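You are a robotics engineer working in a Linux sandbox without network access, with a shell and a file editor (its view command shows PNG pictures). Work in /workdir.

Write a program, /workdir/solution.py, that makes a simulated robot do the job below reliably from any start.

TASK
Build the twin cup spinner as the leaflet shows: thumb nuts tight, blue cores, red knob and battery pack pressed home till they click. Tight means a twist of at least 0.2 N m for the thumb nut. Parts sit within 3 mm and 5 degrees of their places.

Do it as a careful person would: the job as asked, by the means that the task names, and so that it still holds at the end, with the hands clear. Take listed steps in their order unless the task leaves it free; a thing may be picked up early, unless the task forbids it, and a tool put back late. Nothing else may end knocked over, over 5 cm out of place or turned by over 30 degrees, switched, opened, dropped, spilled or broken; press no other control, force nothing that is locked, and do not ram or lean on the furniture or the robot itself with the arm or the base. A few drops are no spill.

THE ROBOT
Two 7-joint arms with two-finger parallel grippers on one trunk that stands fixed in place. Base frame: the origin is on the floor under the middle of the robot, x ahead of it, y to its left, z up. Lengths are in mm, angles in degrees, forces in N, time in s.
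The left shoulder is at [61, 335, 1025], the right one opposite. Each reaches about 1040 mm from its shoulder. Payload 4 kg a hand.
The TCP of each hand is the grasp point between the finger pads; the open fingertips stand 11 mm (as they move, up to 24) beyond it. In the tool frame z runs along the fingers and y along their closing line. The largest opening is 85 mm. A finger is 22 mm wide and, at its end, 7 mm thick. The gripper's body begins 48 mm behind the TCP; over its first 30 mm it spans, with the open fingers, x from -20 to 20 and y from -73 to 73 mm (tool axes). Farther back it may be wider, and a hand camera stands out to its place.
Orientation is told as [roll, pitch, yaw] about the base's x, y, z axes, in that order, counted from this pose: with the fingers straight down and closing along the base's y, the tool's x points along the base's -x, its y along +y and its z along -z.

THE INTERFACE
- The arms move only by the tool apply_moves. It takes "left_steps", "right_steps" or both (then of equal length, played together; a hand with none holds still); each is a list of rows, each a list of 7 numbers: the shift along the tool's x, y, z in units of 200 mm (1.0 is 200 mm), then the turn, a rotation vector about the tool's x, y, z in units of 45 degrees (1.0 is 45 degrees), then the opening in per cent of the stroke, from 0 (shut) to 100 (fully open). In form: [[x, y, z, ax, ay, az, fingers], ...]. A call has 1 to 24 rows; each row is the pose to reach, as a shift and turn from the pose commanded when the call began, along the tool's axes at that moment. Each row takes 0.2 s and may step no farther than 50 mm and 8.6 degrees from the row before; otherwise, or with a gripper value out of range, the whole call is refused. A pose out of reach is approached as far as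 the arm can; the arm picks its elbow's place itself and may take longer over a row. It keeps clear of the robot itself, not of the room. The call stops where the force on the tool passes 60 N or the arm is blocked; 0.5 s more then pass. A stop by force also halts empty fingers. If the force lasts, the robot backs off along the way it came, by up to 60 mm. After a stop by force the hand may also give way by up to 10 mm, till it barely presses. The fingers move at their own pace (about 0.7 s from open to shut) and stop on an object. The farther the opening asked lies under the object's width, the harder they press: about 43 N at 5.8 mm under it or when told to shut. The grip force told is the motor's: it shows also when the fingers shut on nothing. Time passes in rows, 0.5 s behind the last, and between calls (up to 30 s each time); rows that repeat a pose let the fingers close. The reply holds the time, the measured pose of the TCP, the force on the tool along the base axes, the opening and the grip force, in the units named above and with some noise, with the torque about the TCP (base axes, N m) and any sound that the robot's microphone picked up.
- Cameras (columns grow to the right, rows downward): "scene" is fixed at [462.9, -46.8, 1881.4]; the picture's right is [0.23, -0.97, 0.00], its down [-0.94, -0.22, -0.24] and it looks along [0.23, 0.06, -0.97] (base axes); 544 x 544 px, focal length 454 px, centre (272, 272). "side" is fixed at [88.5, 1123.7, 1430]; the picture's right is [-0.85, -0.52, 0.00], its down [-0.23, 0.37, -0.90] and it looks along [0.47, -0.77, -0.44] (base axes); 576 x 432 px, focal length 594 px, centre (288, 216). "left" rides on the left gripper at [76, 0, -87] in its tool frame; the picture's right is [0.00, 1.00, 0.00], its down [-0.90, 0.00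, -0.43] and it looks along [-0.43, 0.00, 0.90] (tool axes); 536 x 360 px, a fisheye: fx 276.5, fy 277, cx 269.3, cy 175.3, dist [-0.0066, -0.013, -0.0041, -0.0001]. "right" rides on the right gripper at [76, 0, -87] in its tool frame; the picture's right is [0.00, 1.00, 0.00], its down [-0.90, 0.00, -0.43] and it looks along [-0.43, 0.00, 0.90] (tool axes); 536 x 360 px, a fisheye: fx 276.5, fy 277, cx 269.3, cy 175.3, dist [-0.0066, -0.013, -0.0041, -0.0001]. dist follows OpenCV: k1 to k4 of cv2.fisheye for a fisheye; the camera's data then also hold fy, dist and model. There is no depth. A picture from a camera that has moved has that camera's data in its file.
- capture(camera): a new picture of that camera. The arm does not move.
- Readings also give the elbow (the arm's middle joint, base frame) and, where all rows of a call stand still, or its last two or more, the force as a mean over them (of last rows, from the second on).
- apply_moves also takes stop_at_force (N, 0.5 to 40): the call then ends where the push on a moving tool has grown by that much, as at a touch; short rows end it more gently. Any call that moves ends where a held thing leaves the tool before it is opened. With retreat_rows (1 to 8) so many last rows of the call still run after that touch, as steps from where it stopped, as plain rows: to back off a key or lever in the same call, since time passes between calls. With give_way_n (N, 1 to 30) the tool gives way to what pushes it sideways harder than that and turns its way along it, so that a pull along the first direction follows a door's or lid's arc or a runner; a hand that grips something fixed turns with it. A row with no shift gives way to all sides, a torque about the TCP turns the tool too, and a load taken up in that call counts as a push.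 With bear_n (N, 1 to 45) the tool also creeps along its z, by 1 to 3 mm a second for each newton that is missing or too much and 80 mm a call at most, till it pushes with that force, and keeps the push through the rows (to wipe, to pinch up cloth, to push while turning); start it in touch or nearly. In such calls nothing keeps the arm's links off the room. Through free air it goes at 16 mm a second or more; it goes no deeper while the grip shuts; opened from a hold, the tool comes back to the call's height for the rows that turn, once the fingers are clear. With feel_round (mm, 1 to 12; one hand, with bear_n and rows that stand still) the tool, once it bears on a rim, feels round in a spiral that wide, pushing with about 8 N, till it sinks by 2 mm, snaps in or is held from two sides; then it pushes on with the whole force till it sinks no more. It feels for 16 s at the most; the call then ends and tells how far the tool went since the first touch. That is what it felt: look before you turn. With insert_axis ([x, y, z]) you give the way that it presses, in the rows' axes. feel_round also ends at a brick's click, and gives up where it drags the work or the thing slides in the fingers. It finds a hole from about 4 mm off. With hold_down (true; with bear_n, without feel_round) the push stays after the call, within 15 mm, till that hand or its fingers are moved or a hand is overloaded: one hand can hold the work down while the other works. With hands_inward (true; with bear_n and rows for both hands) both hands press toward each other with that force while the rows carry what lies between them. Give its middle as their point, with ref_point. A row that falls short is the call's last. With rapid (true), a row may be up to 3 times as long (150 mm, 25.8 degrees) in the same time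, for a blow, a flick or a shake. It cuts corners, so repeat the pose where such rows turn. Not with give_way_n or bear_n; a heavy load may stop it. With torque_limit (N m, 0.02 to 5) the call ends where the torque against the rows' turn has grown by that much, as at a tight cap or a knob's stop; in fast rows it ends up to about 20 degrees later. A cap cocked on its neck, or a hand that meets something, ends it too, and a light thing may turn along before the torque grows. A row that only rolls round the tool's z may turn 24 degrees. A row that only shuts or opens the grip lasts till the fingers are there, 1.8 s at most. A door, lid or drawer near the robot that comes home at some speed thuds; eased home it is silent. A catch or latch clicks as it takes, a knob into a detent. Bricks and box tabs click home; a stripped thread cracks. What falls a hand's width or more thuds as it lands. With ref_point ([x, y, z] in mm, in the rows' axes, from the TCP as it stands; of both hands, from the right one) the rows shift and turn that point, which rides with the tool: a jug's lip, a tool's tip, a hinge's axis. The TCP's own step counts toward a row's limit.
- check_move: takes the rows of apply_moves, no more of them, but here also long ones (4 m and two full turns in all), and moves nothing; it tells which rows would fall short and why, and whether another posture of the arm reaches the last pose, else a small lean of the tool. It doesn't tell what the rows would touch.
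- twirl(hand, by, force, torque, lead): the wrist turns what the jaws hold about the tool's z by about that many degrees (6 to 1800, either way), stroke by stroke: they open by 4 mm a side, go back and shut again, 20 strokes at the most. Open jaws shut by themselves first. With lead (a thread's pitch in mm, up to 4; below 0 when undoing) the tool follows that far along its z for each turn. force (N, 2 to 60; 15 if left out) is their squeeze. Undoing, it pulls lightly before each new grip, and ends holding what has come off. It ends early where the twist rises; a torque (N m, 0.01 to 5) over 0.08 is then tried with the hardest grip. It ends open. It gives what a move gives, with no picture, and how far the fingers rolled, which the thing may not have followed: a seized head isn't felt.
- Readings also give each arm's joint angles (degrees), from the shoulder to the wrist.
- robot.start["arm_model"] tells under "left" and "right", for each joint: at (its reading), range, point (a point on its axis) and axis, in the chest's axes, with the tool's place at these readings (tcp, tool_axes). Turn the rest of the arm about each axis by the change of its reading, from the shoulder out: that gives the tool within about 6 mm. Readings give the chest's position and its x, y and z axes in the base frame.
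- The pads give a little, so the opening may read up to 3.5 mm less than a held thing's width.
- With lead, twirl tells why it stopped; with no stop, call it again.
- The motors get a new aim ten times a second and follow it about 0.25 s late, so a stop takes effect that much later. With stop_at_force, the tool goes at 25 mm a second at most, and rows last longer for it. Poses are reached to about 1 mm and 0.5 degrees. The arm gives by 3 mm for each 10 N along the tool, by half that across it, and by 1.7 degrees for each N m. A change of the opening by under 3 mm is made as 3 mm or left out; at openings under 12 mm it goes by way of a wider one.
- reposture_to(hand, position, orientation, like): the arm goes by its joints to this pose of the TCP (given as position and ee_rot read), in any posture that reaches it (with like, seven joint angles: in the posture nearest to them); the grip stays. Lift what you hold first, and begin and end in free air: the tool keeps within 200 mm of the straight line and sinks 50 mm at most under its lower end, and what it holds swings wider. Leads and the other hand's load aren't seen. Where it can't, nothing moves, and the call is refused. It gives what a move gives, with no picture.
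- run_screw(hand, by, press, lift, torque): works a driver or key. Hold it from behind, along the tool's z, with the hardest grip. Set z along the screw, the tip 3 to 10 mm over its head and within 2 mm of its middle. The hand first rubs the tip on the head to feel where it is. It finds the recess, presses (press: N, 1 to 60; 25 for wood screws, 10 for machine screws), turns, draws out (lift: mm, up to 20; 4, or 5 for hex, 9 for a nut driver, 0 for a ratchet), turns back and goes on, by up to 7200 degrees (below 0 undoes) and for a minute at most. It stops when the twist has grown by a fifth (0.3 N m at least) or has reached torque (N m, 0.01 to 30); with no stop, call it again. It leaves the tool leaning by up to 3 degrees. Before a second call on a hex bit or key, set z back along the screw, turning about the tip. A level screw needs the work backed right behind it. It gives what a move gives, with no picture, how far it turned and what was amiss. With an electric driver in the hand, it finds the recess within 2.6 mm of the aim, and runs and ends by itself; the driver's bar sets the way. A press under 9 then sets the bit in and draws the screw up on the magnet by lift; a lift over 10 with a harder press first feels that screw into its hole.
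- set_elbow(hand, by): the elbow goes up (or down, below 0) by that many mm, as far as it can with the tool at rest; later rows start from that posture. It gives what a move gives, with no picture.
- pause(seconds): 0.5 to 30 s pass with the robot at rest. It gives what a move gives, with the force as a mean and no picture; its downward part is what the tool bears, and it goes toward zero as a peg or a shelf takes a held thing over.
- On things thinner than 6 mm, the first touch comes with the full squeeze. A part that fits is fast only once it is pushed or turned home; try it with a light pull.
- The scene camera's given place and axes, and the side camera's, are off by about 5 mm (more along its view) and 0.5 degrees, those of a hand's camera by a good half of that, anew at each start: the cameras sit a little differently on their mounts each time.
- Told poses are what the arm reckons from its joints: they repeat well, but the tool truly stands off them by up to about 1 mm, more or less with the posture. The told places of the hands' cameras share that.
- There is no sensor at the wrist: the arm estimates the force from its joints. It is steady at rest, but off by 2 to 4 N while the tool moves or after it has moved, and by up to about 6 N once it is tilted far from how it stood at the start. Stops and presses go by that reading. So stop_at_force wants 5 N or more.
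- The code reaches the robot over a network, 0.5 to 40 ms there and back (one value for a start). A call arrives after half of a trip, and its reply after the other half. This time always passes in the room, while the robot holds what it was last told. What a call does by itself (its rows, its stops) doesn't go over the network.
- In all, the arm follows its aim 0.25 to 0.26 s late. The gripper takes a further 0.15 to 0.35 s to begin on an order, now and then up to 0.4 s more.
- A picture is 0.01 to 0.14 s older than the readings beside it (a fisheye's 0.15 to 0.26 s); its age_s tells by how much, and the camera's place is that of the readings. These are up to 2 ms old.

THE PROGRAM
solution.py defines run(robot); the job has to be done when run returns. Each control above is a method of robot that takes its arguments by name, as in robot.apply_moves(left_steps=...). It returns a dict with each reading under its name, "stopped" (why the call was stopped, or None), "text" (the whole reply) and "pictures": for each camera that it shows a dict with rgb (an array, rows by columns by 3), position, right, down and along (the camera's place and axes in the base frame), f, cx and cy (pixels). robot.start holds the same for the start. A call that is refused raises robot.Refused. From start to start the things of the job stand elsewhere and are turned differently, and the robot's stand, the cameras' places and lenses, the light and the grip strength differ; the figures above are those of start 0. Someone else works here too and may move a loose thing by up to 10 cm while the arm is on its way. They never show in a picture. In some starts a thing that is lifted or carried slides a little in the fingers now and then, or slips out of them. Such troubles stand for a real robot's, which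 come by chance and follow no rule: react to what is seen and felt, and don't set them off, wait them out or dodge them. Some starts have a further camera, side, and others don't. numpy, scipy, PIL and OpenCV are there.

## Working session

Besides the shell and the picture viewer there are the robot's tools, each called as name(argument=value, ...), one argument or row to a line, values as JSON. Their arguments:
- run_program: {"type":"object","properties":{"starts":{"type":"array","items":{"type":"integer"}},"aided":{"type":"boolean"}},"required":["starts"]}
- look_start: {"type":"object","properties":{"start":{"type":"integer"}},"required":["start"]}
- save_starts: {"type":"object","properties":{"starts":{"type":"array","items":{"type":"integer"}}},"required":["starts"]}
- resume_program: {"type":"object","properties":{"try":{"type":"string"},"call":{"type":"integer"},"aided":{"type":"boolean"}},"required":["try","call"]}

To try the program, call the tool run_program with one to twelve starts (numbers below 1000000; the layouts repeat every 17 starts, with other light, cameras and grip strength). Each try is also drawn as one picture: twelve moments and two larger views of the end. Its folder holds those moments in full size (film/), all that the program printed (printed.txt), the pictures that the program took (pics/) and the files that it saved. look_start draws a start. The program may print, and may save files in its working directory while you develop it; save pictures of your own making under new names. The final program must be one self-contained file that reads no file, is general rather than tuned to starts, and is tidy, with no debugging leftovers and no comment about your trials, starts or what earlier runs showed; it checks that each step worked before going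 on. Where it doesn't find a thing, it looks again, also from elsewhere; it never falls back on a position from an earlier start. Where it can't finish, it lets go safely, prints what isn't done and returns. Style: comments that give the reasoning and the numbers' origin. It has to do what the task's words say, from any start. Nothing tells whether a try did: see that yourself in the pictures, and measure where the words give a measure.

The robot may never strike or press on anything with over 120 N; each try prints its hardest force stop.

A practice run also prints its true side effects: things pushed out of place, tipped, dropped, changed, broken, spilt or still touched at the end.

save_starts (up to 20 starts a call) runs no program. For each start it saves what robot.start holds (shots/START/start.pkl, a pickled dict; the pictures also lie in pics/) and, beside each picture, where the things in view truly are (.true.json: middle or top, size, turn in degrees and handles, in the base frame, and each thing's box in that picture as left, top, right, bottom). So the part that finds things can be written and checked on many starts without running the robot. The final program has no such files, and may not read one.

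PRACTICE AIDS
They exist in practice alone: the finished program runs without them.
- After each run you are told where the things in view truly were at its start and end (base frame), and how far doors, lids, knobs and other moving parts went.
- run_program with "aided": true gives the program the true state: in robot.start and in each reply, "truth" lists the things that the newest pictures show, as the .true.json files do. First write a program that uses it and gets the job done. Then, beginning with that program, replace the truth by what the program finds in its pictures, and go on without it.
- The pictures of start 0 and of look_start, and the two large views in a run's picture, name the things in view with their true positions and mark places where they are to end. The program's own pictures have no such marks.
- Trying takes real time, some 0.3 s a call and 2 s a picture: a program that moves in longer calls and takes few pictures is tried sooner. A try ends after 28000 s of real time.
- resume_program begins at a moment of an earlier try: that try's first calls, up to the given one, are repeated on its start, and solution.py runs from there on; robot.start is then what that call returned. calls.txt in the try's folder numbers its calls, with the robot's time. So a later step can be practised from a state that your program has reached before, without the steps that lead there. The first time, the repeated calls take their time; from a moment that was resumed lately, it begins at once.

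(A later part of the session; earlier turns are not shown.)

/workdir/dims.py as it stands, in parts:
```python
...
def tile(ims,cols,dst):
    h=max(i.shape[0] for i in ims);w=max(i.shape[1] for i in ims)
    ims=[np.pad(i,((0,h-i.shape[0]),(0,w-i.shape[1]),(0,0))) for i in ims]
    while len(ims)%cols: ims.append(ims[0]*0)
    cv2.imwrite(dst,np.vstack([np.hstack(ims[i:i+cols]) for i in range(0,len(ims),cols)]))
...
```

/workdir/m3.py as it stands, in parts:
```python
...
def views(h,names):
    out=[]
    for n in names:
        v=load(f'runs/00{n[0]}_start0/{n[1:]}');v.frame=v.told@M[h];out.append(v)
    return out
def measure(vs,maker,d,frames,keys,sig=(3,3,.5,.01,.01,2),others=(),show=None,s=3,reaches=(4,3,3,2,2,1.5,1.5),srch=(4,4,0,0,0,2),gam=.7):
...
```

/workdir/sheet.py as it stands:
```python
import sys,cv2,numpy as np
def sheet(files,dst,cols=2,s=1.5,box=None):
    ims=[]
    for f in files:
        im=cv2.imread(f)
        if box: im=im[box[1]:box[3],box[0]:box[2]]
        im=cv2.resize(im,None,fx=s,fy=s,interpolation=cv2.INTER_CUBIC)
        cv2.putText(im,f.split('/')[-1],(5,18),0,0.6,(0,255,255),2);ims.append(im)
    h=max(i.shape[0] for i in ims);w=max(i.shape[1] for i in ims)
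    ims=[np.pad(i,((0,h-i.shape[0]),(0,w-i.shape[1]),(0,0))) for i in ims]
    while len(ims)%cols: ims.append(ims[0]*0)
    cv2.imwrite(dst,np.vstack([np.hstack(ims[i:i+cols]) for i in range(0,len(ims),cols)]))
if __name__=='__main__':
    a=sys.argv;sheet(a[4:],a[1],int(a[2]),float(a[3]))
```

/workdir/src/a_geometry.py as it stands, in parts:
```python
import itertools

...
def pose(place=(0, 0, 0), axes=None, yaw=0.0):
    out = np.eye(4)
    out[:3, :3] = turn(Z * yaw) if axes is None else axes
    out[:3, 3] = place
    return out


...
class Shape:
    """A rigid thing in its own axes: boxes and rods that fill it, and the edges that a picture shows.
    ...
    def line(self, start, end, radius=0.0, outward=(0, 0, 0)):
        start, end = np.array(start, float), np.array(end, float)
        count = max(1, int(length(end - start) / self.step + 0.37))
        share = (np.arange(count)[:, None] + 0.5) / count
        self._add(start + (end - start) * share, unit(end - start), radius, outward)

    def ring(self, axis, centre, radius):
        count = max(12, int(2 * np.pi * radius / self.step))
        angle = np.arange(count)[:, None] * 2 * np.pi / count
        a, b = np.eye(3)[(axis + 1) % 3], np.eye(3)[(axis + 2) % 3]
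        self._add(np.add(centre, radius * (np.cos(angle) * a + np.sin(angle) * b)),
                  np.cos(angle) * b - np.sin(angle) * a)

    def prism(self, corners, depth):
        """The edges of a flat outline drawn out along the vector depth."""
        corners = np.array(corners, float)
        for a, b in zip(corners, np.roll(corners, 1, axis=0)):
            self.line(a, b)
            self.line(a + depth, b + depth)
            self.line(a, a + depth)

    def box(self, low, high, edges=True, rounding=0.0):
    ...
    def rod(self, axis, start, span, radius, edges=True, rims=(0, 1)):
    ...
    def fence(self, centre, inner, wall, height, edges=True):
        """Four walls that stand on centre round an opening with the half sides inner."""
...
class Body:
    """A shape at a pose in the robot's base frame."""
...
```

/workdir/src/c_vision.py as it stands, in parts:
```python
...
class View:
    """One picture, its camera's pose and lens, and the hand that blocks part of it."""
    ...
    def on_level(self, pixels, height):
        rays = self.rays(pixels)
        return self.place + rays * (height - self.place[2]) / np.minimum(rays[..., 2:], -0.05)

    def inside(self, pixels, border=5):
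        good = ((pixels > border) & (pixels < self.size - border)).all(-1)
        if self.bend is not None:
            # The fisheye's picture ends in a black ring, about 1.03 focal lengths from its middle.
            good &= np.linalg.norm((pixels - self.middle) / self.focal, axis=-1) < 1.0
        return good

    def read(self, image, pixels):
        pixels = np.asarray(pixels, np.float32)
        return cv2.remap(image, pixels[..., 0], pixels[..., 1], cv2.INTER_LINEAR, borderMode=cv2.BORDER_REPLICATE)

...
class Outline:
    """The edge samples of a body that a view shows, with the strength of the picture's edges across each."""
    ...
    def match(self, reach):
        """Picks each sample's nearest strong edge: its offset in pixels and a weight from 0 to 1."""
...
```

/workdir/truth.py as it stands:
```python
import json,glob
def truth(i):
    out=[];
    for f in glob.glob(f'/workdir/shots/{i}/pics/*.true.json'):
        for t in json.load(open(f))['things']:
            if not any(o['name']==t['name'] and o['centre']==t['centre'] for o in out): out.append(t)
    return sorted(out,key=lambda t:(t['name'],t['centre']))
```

View /workdir/v/a.png

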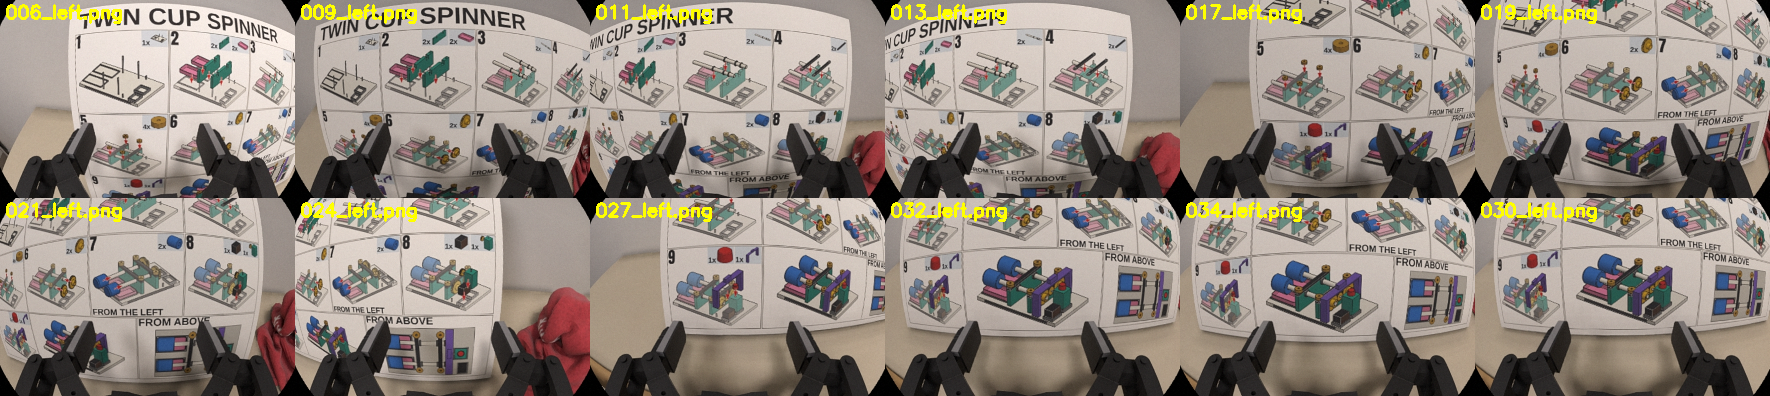

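```bash
cd /workdir && python3 - <<'E'
import cv2,numpy as np
def c(f,b,s): 
    im=cv2.imread(f'runs/004_start0/pics/{f}_left.png')[b[1]:b[3],b[0]:b[2]];im=(255*(im/255.)**.65).astype(np.uint8);return cv2.resize(im,None,fx=s,fy=s,interpolation=cv2.INTER_CUBIC)
ims=[c('024',(190,55,385,215),4),c('030',(170,85,385,245),4),c('024',(120,210,350,335),4),c('027',(130,80,320,240),4)]
h=max(i.shape[0] for i in ims);w=max(i.shape[1] for i in ims)
ims=[np.pad(i,((0,h-i.shape[0]),(0,w-i.shape[1]),(0,0))) for i in ims]
cv2.imwrite('v/a.png',np.vstack([np.hstack(ims[:2]),np.hstack(ims[2:])]))
E
```

```text
(no output)
```

View /workdir/v/a.png

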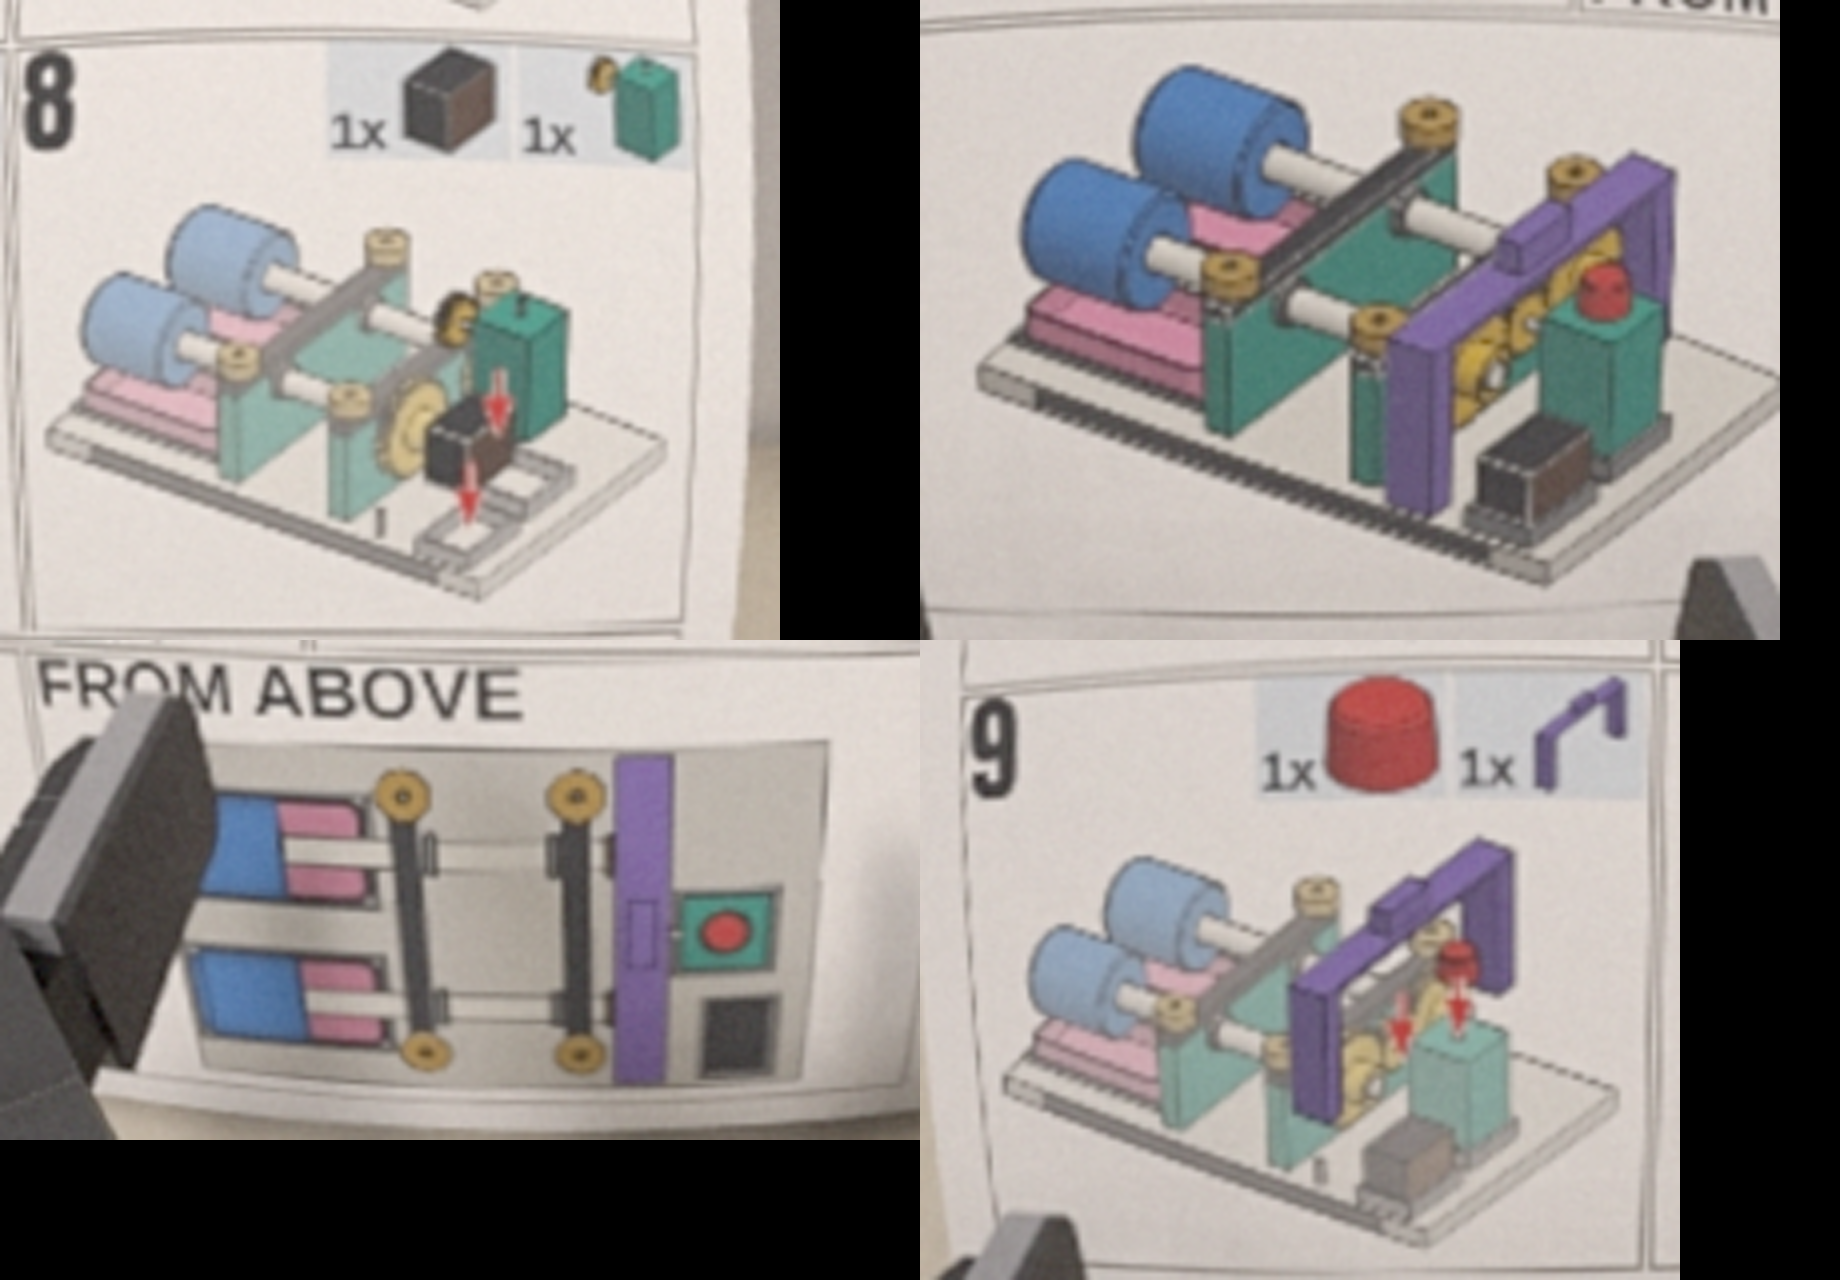

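```bash
cd /workdir
python3 sheet.py v/a.png 3 1.15 ex/23_pan.png ex/24_nut.png ex/25_nut.png ex/26_core.png ex/27_core.png ex/28_core.png ex/29_arbor.png ex/30_arbor.png e6/36_arbor.png
```

```text
(no output)
```

View /workdir/v/a.png

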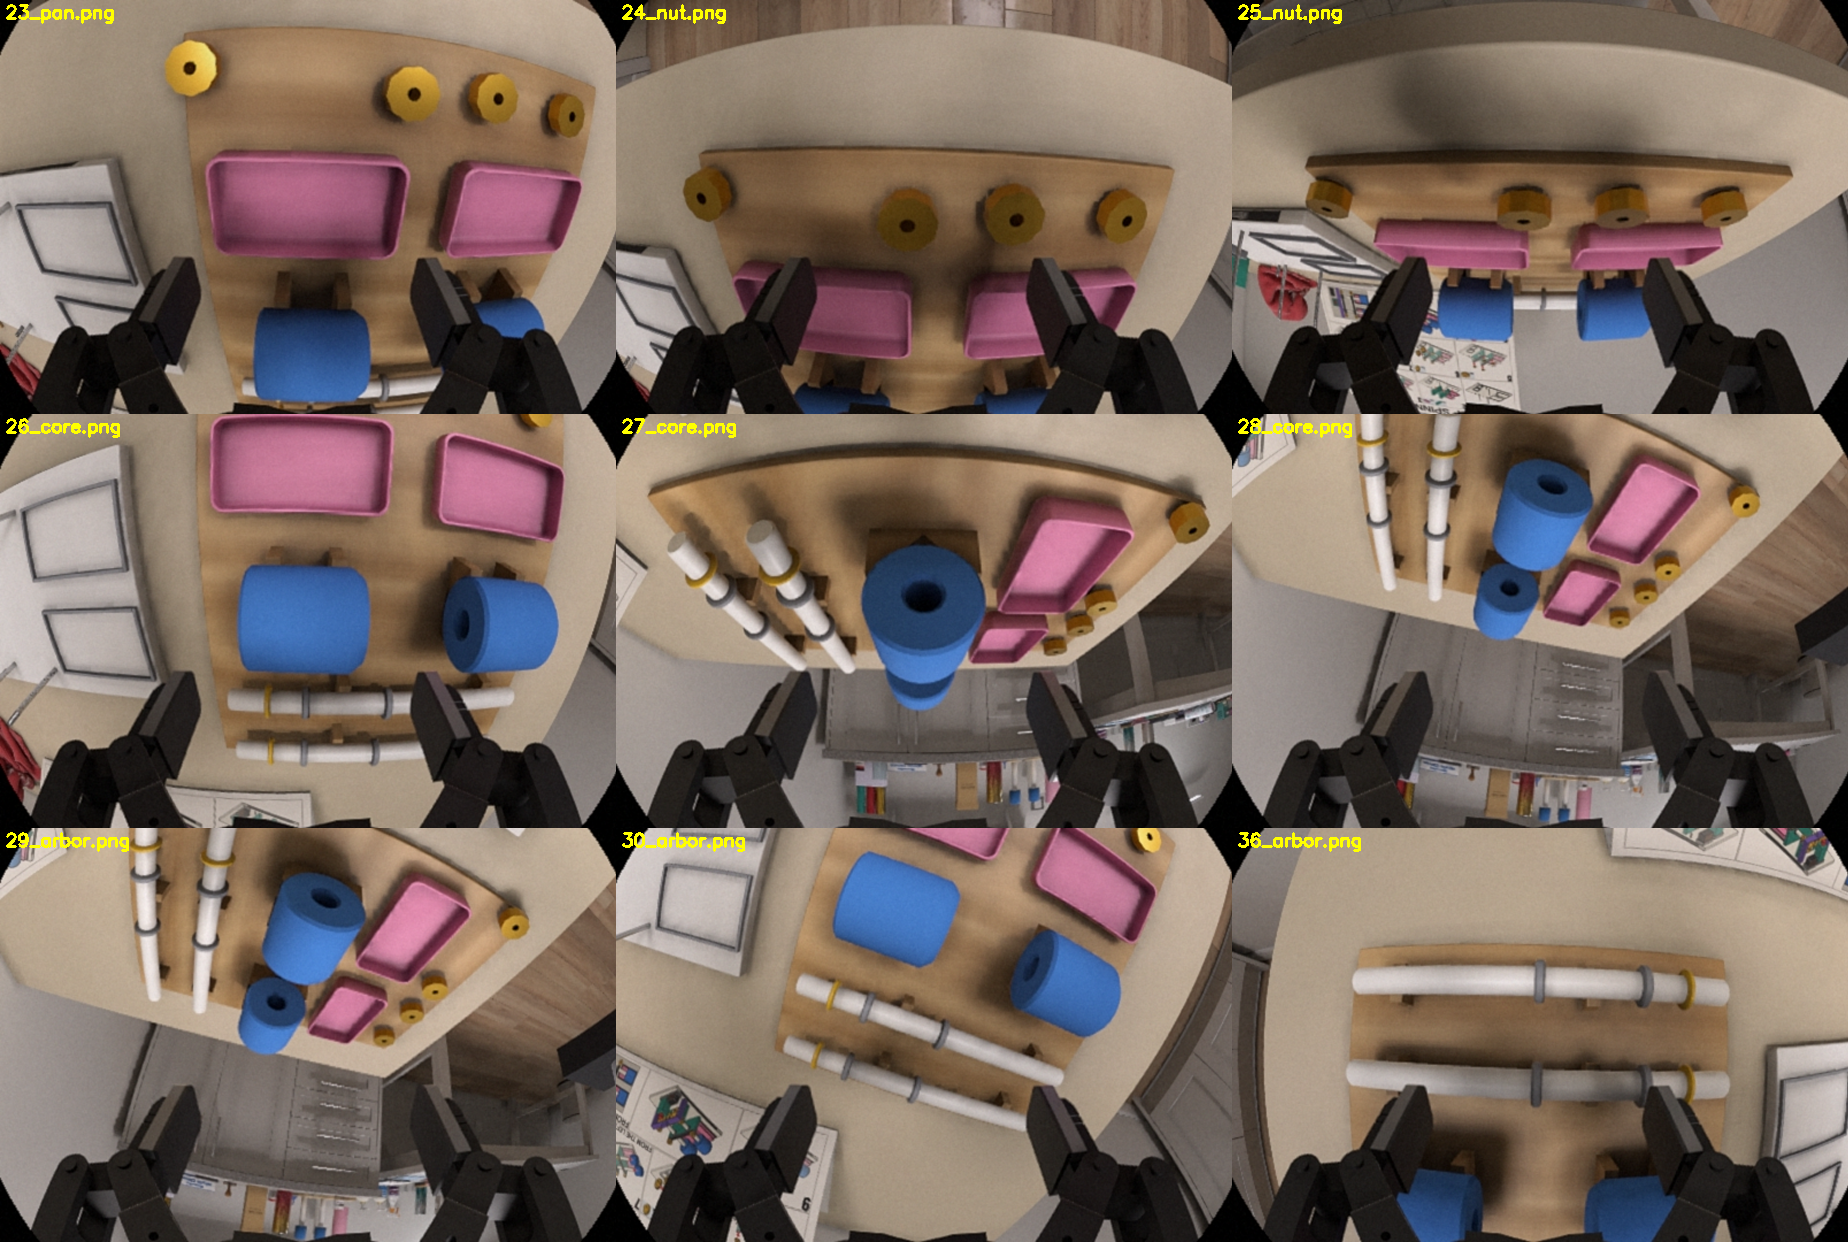

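```bash
cd /workdir && cat > m5.py <<'E'
from m3 import *
def arbor(d):
    s=Shape(2);s.rod(0,[-d['L'],0,0],2*d['L'],d['r'])
    for k,t in (('c0','t'),('c1','t'),('c2','t2')): s.rod(0,[d[k]-d[t]/2,0,0],d[t],d['R'])
    return s
def core(d):
    s=Shape(2.5);s.rod(0,[-d['c0'],0,0],d['c0']-d['c1'],d['R'])
    s.rod(0,[0,0,0],-3,d['r0'],False);s.ring(0,[0,0,0],d['r0']);s.rod(0,[-d['L'],0,0],5,d['r1'],False);s.ring(0,[-d['L'],0,0],d['r1']);s.ring(0,[0,0,0],d['b']);return s
def pan(d):
    s=Shape(3);a,b,H,q=d['a'],d['b'],d['H'],d['q']
    s.box([-a+1,-b+1,0],[a-1,b-1,2],False);s.fence([0,0,0],(a-2,b-2),2,H,False)
    for k in (-1,1):
        for z,e in ((H,0),(0,d['e']),(H,d['w'])):
            s.line([q-a,k*(b-e),z],[a-q,k*(b-e),z]);s.line([k*(a-e),q-b,z],[k*(a-e),b-q,z])
    return s
def nut(d):
    s=Shape(2);s.rod(2,[0,0,0],d['H'],d['r']);s.ring(2,[0,0,d['H']],d['b']);return s
vs=views('l',['523','524','525','526','527','528','529','530','531','636','627'])
dc=dict(c0=2,c1=54,R=28,r0=26,r1=24,L=60,b=9)
c,i1=measure(vs,core,dc,[pose([721,317-30,792],yaw=-92),pose([725,437-30,792],yaw=-92)],list(dc),sig=(3,3,1,.01,2,3),show=[3,4],s=5)
da=dict(L=111.5,r=8,c0=-3,c1=54,c2=81,t=4,t2=3,R=12)
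a,i2=measure(vs,arbor,da,[pose([798,374,771],yaw=-92),pose([853,372,771],yaw=-92)],list(da),sig=(3,3,1,.01,1,3),others=c,show=[9,4],s=5)
dp=dict(a=50,b=28,H=18,q=9,e=0,w=2)
p,i3=measure(vs,pan,dp,[pose([641,314,748],yaw=-92),pose([645,444,748],yaw=-92)],['a','b','H','e','w'],others=c,show=[0],s=5)
dn=dict(H=14,r=12.7,b=3)
n,i4=measure(vs,nut,dn,[pose([*vs[1].on_level(np.array(px)/1.15,762)[:2],748]) for px in ((907-616,226),(1016-616,220),(1127-616,221))],list(dn),others=p,show=[1],s=5)
tile(i1+i2+i3+i4,3,'v/a.png')
E
python3 m5.py
```

```text
c0=2.08(0.09) c1=54.34(0.17) R=27.94(0.04) r0=25.98(0.08) r1=23.43(0.23) L=59.83(0.15) b=9.67(0.09)
support [0.8  0.46 0.71 0.77 0.84 0.88 0.86 0.76 0.84 0.66 0.86 0.83 0.74 0.9  0.8  0.76 0.77 0.89 0.81 0.76]
[720.48 286.86 791.39] [  0.07   0.06 -91.54]
[724.15 406.85 791.34] [  0.02   0.02 -91.64]
L=110.14(0.26) r=7.85(0.03) c0=-1.38(0.22) c1=56.98(0.24) c2=82.98(0.26) t=3.77(0.10) t2=1.93(0.15) R=11.73(0.04)
support [0.44 0.55 0.77 0.77 0.85 0.83 0.82 0.82 0.78 0.83 0.56 0.74 0.57 0.72 0.85 0.86 0.73 0.81 0.84 0.81]
[798.2  373.86 771.36] [ -0.07  -0.07 -91.83]
[853.04 372.21 771.35] [ -0.01  -0.01 -91.79]
a=49.11(0.09) b=27.00(0.06) H=17.63(0.22) e=0.13(0.19) w=0.00(0.05)
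support [0.85 0.58 0.77 0.88 0.67 0.79 0.78 0.3  0.84 0.82 0.81 0.81 0.73 0.88 0.9  0.7  0.73 0.69 0.75 0.04]
[641.94 313.24 747.93] [ -0.    -0.   -91.87]
[645.94 443.42 748.06] [  0.     0.   -91.77]
H=13.89(0.17) r=12.95(0.04) b=2.98(0.07)
support [0.72 0.65 0.68 0.76 0.71 0.74 0.73 0.71 0.65 0.67 0.79 0.75 0.75 0.72 0.75 0.65 0.77 0.66 0.78 0.82 0.78 0.7  0.76]
[581.66 364.15 747.91] [0. 0. 0.]
[579.02 411.25 747.91] [ 0. -0. -0.]
[580.84 471.31 747.92] [0. 0. 0.]
```

```bash
cd /workdir && python3 - <<'E'
import cv2
im=cv2.imread('v/a.png');print(im.shape)
E
```

```text
(1240, 1860, 3)
```

View /workdir/v/a.png

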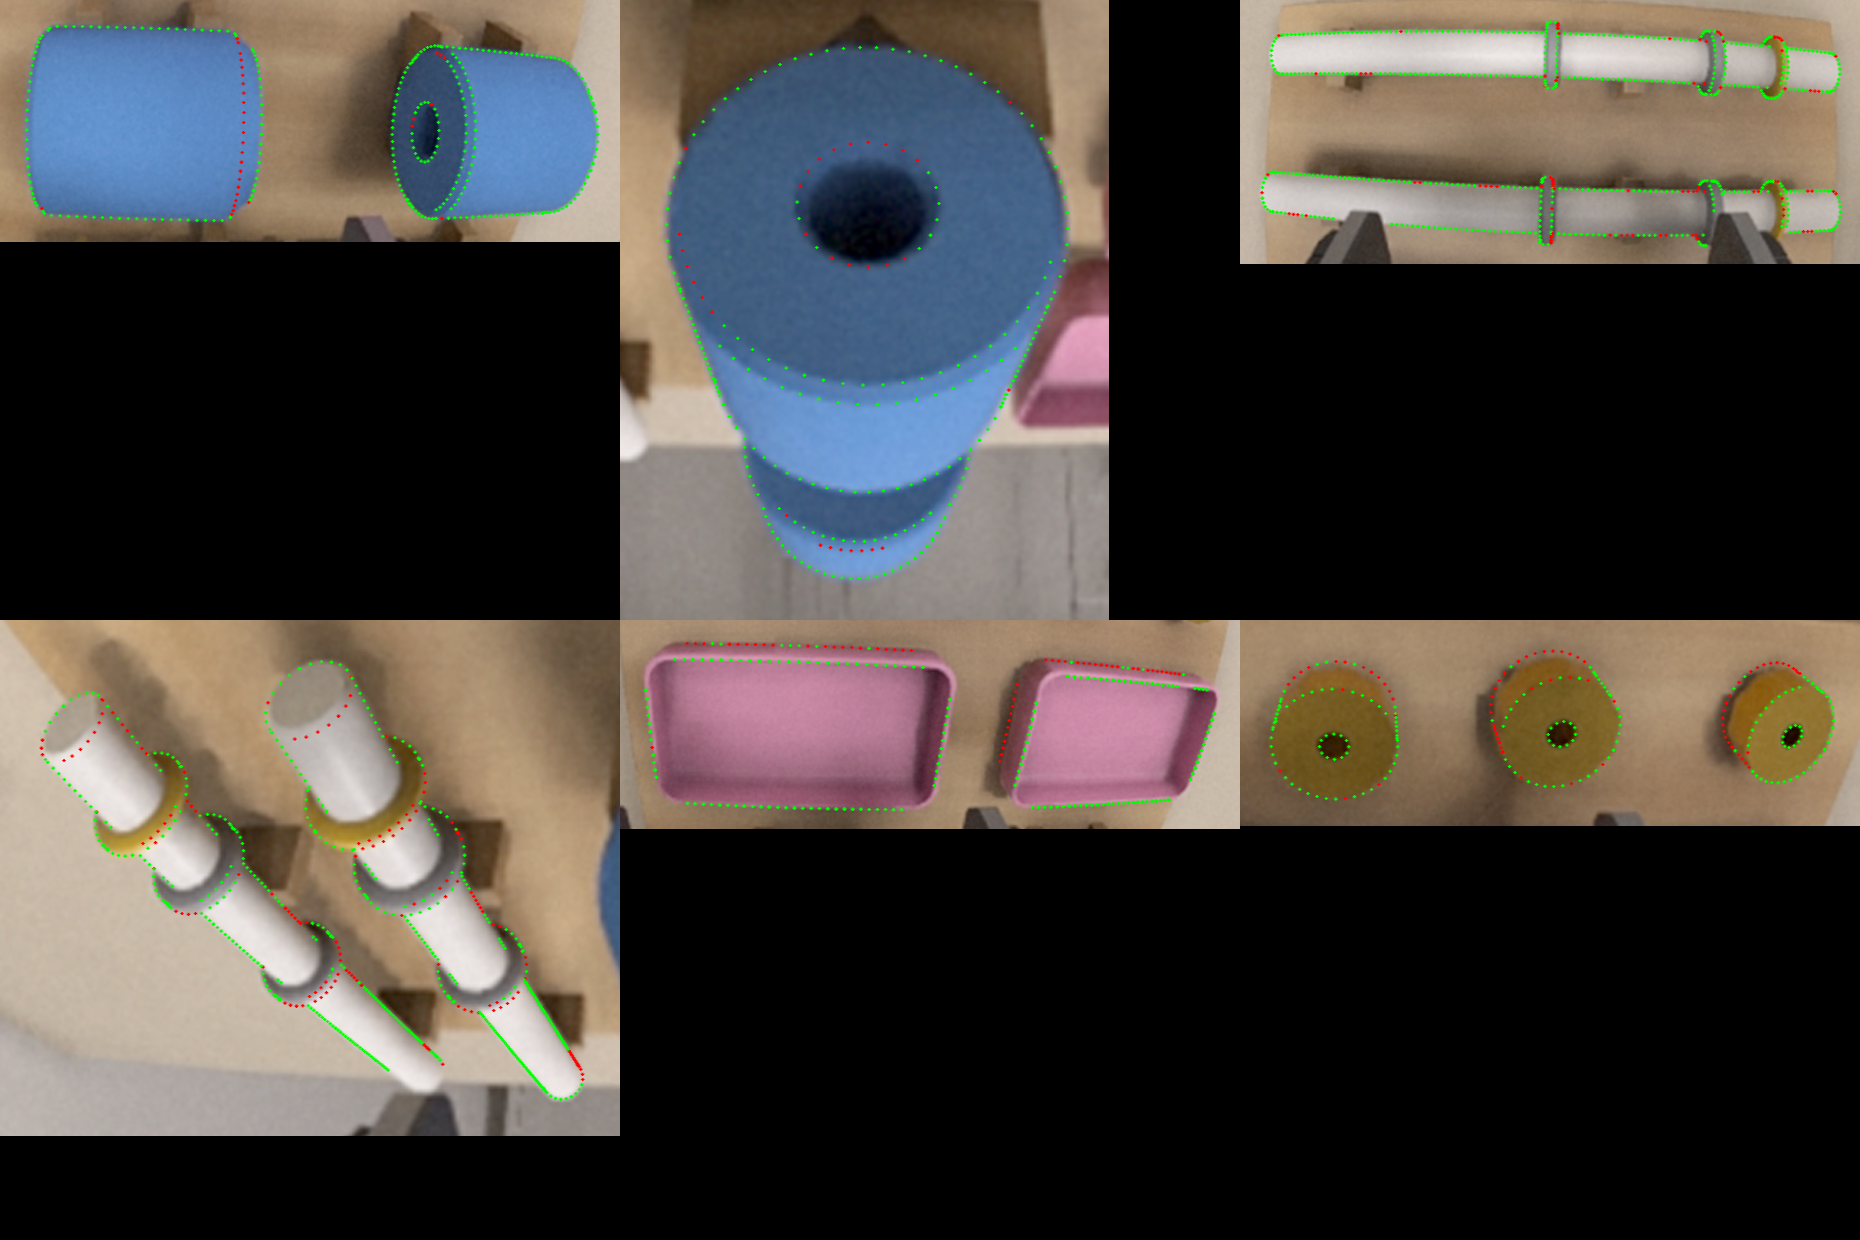

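```bash
cd /workdir
cat > src/b_shapes.py <<'E'


# ---------------------------------------------------------------- the parts
# Sizes are as measured in hand-camera pictures. Every part has the axes that the base has once the part is
# fitted: x runs from the pans to the motor, z up, and the base's origin is the middle of the plate's top.

TABLE_TOP, TRAY_THICKNESS, PLATE_THICKNESS = 740.0, 8.0, 16.3
BLOCK_X, STUD_Y, STUD_TOP = (-35.0, 45.0), 76.0, 84.3
ARBOR_X, ARBOR_Y, ARBOR_Z, ARBOR_HALF = -22.8, 45.0, 51.9, 111.5
PAN_X, MOTOR_X, BATTERY_XY, GUARD_X = -103.9, 116.0, (126.0, -66.9), 75.4
BLOCK_TOP, BAR_TOP, MOTOR_TOP, SOCKET_TOP = 60.3, 68.2, 73.8, 11.0


def mirrored(half, x):
    """A profile in the plane at x, made of one half (y, z) and its mirror image."""
    return [(x, y, z) for y, z in half] + [(x, -y, z) for y, z in half[::-1]]


def make_shapes():
    s = {kind: Shape(step) for kind, step in dict(
        plate=6, base=4, pan=3, block=4, arbor=3, bar=4, nut=1.7, gear=2.2, core=2.5, battery=2, motor=2.2,
        knob=1.7, guard=4, tray=8).items()}
    s["plate"].box([-160, -100, -PLATE_THICKNESS], [160, 100, 0], False)
    corners = np.array([[1, 1, 0], [-1, 1, 0], [-1, -1, 0], [1, -1, 0]]) * [158.9, 98.9, 0]
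    for a, b in zip(corners, np.roll(corners, 1, axis=0)):
        s["plate"].line(a, b)
    s["base"].fence([MOTOR_X, 0, 0], (21.65, 21.65), 3.85, SOCKET_TOP)
    s["base"].fence([*BATTERY_XY, 0], (16.6, 24.6), 3.0, SOCKET_TOP)
    s["pan"].box([-50, -28, 0], [50, 28, 2], False)
    s["pan"].fence([0, 0, 0], (48, 26), 2, 18, False)
    s["block"].box([-6.9, -87.8, 0], [6.9, 87.8, 43.8], False)
    s["block"].box([-6.9, -36.35, 0], [6.9, 36.35, BLOCK_TOP], False)
    s["block"].prism(mirrored([(87.8, 0), (87.8, BLOCK_TOP), (53.65, BLOCK_TOP), (53.65, 43.8), (36.35, 43.8),
                               (36.35, BLOCK_TOP)], -6.9), X * 13.8)
    s["bar"].box([-6.95, -87.85, 0], [6.95, 87.85, 7.7])
    s["guard"].box([-12.9, -95.8, 86.2], [12.9, 95.8, 89.4], False)
    s["guard"].box([-6.7, -19.6, 89.4], [6.7, 19.6, 105])
    s["guard"].prism(mirrored([(80, 86.2), (80, 0), (95.8, 0), (95.8, 89.4)], -12.9), X * 25.8)
    for side in (-1, 1):
        for x in BLOCK_X:
            s["base"].rod(2, [x, side * STUD_Y, 0], STUD_TOP - 1.7, 2.85, rims=(1,))
        s["base"].rod(2, [GUARD_X, side * 88, 0], 16, 2.85, rims=(1,))
        s["base"].fence([PAN_X, side * ARBOR_Y, 0], (50.45, 28.55), 3.5, 2.8)
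        for z, inset in ((0, 0.6), (17.8, 0.1)):
            s["pan"].line([-42, side * (28 - inset), z], [42, side * (28 - inset), z])
            s["pan"].line([side * (50 - inset), -20, z], [side * (50 - inset), 20, z])
        s["block"].box([-6.9, side * 53.65, 0], [6.9, side * 87.8, BLOCK_TOP], False)
        s["block"].ring(2, [0, side * STUD_Y, BLOCK_TOP], 3.5)
        s["bar"].ring(2, [0, side * STUD_Y, 7.7], 3.4)
        s["guard"].box([-12.9, side * 80, 0], [12.9, side * 95.8, 89.4], False)
    s["arbor"].rod(0, [-110.2, 0, 0], 220.4, 7.9)
    for x, thickness in ((-1.4, 3.8), (57, 3.8), (83, 2)):
        s["arbor"].rod(0, [x - thickness / 2, 0, 0], thickness, 11.75)
    s["nut"].rod(2, [0, 0, 0], 13.9, 12.95)
    s["gear"].rod(0, [0, 0, 0], 9.9, 31.4)
    s["gear"].rod(0, [9.9, 0, 0], 14.1, 12.95)
    for end in (0, 1):
        s["nut"].ring(2, [0, 0, 13.9 * end], 3.0)
        s["gear"].ring(0, [24 * end, 0, 0], 8.05)
    s["core"].rod(0, [-54.3, 0, 0], 52.2, 27.95)
    for x, radius in ((0, 26), (-59.9, 23.4)):
        s["core"].rod(0, [x, 0, 0], 6 if x else -3, radius, False)
        s["core"].ring(0, [x, 0, 0], radius)
    s["core"].ring(0, [0, 0, 0], 9.7)
    s["battery"].box([-15.9, -23.8, 0], [15.9, 23.8, 39.6], rounding=1.5)
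    s["battery"].line([15.9, -20, 30.8], [15.9, 20, 30.8])
    s["motor"].box([-20.8, -20.8, 0], [20.8, 20.8, MOTOR_TOP], rounding=2.6)
    s["motor"].rod(2, [0, 0, MOTOR_TOP], 11.4, 2.85, rims=(1,))
    s["motor"].rod(0, [-43.4, 0, ARBOR_Z], 22.6, 2.85, rims=())
    s["motor"].rod(0, [-53.2, 0, ARBOR_Z], 9.8, 16.4)
    s["knob"].rod(2, [0, 0, 0], 8, 12.7, rims=(0,))
    s["knob"].rod(2, [0, 0, 8], 7.3, 11.9, rims=(1,))
    s["tray"].box([-165, -130, -TRAY_THICKNESS], [165, 130, 0])
    return s


SHAPES = make_shapes()


def tip_reach(opening):
    """How far the fingertips stand beyond the TCP: they swing on 57.5 mm links, and stand at 11 mm when open."""
    return np.sqrt(57.5 ** 2 - (opening / 2 - 5.7) ** 2) - 33.0


@functools.lru_cache(maxsize=None)
def hand_shape(opening):
    """The gripper, its camera and the wrist in the tool's axes, at a whole number of mm of opening."""
    s, tip, half = Shape(1.5), tip_reach(opening), opening / 2 + 0.15
    for side in (-1, 1):
        s.box([-11, side * half, tip - 38], [11, side * (half + 6.8), tip - 3], False)
        s.box([-8.5, side * half, tip - 4], [8.5, side * (half + 6.8), tip], False)
        s.box([-8, side * (half + 6), tip - 38], [8, side * (half + 14), tip - 11], False)
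        s.box([-19.5, side * (half + 1), tip - 62], [19.5, side * (half + 15), tip - 38], False)
        s.box([-14, side * half, tip - 62], [14, side * (half + 32), tip - 43], False)
        s.box([-19.5, side * min(half, 12), -80], [19.5, side * min(half + 50, 73), tip - 55], False)
        # The pads' edges that the hand's own camera sees.
        s.line([-11, side * half, tip - 6], [-11, side * half, tip - 33])
        s.line([-6, side * half, tip], [6, side * half, tip])
        s.line([8.4, side * (half + 1.5), tip], [8.4, side * (half + 6), tip])
        s.line([11, side * (half + 1.5), tip - 37.5], [11, side * (half + 6), tip - 37.5])
    s.box([-30, -38, -150], [30, 38, -62], False)
    return s
E
sed -i 's/^import itertools/import functools\nimport itertools/' src/a_geometry.py
cat > off.py <<'E'
# offline helpers on top of the real sources
import glob,pickle
for f in sorted(glob.glob('/workdir/src/[a-y]_*.py')): exec(compile(open(f).read(),f,'exec'))
np.set_printoptions(precision=2,suppress=True,linewidth=200)
def load(f):
    c,p,R,*w=pickle.load(open(glob.glob(f+'*.pkl')[0],'rb'));w=w[0] if w else 85
    v=View(c,hand=Body('hand',hand_shape(round(w)),pose(p,R)) if c.get('model')=='fisheye' else None);v.raw=c['rgb'];return v
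def draw(view,bodies,others=None,s=3,box=None,gam=0.8):
    im=(255*(np.clip(view.rgb if not hasattr(view,'raw') else view.raw,0,255)[:,:,::-1]/255.)**gam).astype(np.uint8)
    im=cv2.resize(im,None,fx=s,fy=s,interpolation=cv2.INTER_CUBIC)
    for b in bodies:
        if not len(b.shape.edges): continue
        o=Outline(view,b,bodies if others is None else others,2)
        if not len(o.points): continue
        off,w=o.match(1.5)
        for p,f,q in zip(o.pixels,off,w):
            cv2.circle(im,tuple(int(x) for x in (p+.5)*s*4),3,(0,255,0) if abs(f)<.7 and q>.4 else (0,0,255),-1,cv2.LINE_AA,2)
    if box is not None: im=im[max(0,int(box[1]*s)):int(box[3]*s),max(0,int(box[0]*s)):int(box[2]*s)]
    return im
def tile(ims,cols,dst='/workdir/v/a.png'):
    h=max(i.shape[0] for i in ims);w=max(i.shape[1] for i in ims)
    ims=[np.pad(i,((0,h-i.shape[0]),(0,w-i.shape[1]),(0,0))) for i in ims]
    while len(ims)%cols: ims.append(ims[0]*0)
    cv2.imwrite(dst,np.vstack([np.hstack(ims[i:i+cols]) for i in range(0,len(ims),cols)]))
E
python3 - <<'E'
import sys;sys.path.insert(0,'/workdir')
from off import *
ims=[]
for k in range(9):
    for n in ('01','05'):
        v=load(f'/workdir/runs/007_start{k}/{n}');ims.append(cv2.resize(v.raw[:,:,::-1],None,fx=.6,fy=.6,interpolation=cv2.INTER_AREA))
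tile(ims,6)
E
```

```text
(no output)
```

View /workdir/v/a.png

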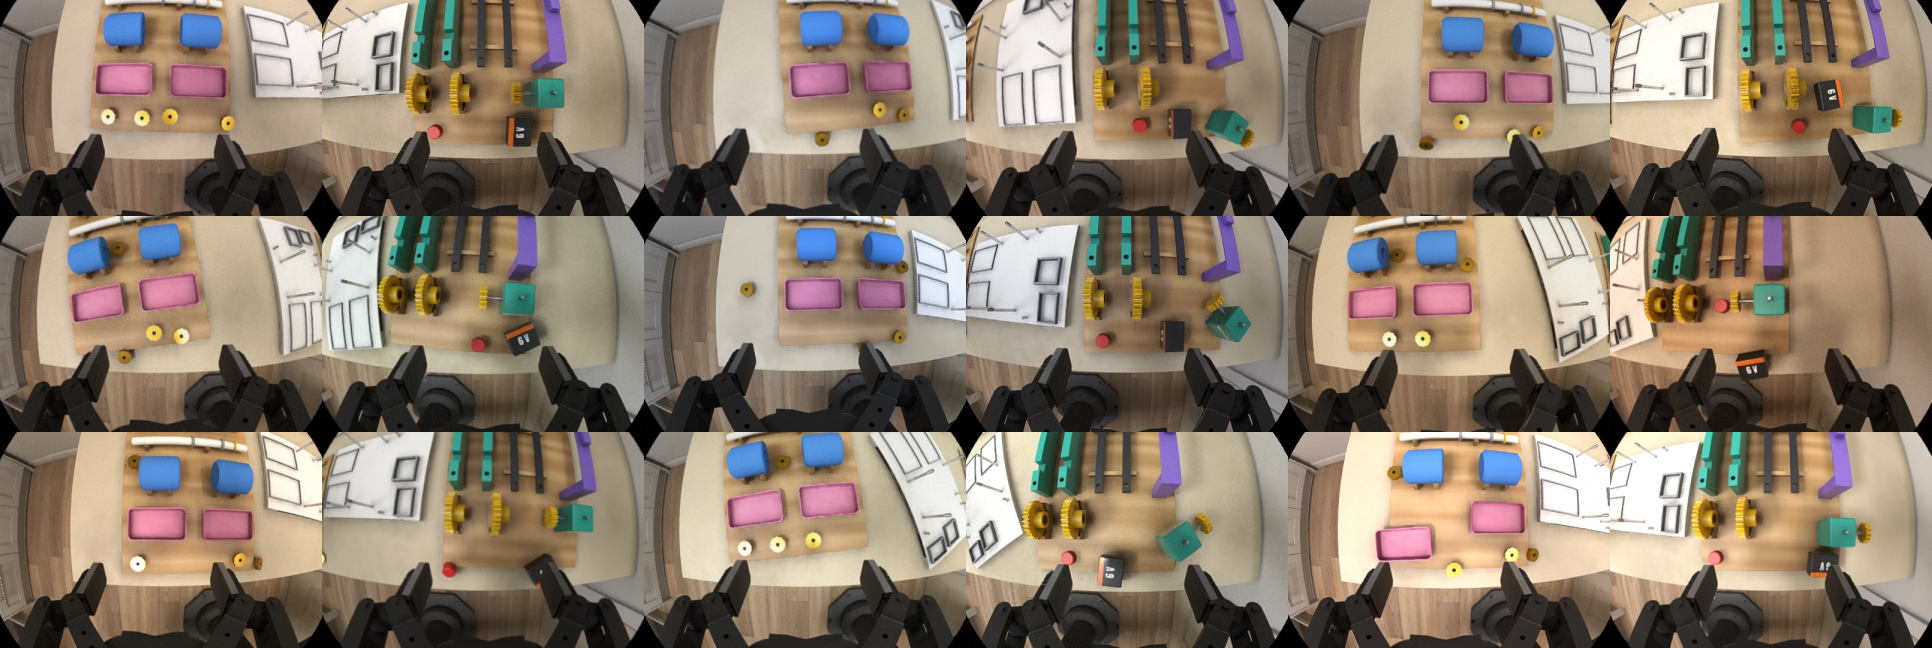

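```bash
cd /workdir
cat > c1.py <<'E'
from off import *
from truth import truth
import matplotlib
E
python3 -c "import matplotlib" ; cat > c1.py <<'E'
from off import *
from truth import truth
# scatter of log-chroma per picture, drawn in the pixel's own colour
ims=[]
for k in range(9):
    for n in ('01','05'):
        v=load(f'/workdir/runs/007_start{k}/{n}')
        px=np.stack(np.meshgrid(np.arange(536),np.arange(360)),-1).astype(float)
        P=v.on_level(px,745);ok=v.inside(px)&(P[...,0]>530)&(P[...,0]<900)&(np.abs(P[...,1])<620)
        rgb=cv2.GaussianBlur(v.rgb,(0,0),.8)[ok]+6
        a=np.log(rgb[:,0]/rgb[:,1]);b=np.log(rgb[:,2]/rgb[:,1])
        H,_,_=np.histogram2d(a,b,bins=(40,40),range=((-.15,.3),(-.33,-.05)),weights=rgb.max(1)<250)
        H=cv2.GaussianBlur(H,(0,0),2);i,j=np.unravel_index(H.argmax(),H.shape);ref=(-.15+(i+.5)*.45/40,-.33+(j+.5)*.28/40)
        sel=(np.abs(a-ref[0])<.02)&(np.abs(b-ref[1])<.03)
        print(k,n,np.round(ref,3),np.median(rgb[sel],0))
        im=np.zeros((320,320,3),np.uint8);x=np.clip((a*110+150).astype(int),0,319);y=np.clip((-b*110+110).astype(int),0,319)
        for g in range(-2,3): im[:,int(150+g*55)]=50;im[int(110+(g+.0)*55)]=50
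        im[275]=50
        im[y,x]=np.clip(rgb[:,::-1]*1.3,0,255);ims.append(im)
tile(ims,6)
E
python3 c1.py
```

```text
0 01 [ 0.1  -0.13] [201.19 181.42 160.85]
0 05 [ 0.09 -0.16] [184.66 167.82 143.16]
1 01 [ 0.05 -0.08] [210.02 201.01 185.38]
1 05 [ 0.09 -0.14] [183.45 168.24 147.56]
2 01 [ 0.07 -0.14] [202.72 188.57 164.64]
2 05 [ 0.1  -0.17] [219.96 199.72 168.98]
3 01 [ 0.09 -0.16] [199.67 182.26 155.09]
3 05 [ 0.04 -0.15] [162.44 156.21 134.24]
4 01 [ 0.02 -0.05] [202.06 196.62 186.42]
4 05 [ 0.06 -0.1 ] [168.07 158.82 144.76]
5 01 [ 0.11 -0.2 ] [217.07 194.06 158.58]
5 05 [ 0.18 -0.24] [178.3  148.27 115.69]
6 01 [ 0.11 -0.19] [224.98 199.8  165.58]
6 05 [ 0.07 -0.14] [184.42 172.03 149.31]
7 01 [ 0.06 -0.15] [209.8  197.68 169.6 ]
7 05 [ 0.06 -0.15] [190.22 178.99 153.75]
8 01 [ 0.11 -0.15] [240.44 214.27 184.11]
8 05 [ 0.09 -0.16] [214.22 194.7  166.43]Traceback (most recent call last):
  File "<string>", line 1, in <module>
    import matplotlib
ModuleNotFoundError: No module named 'matplotlib'
```

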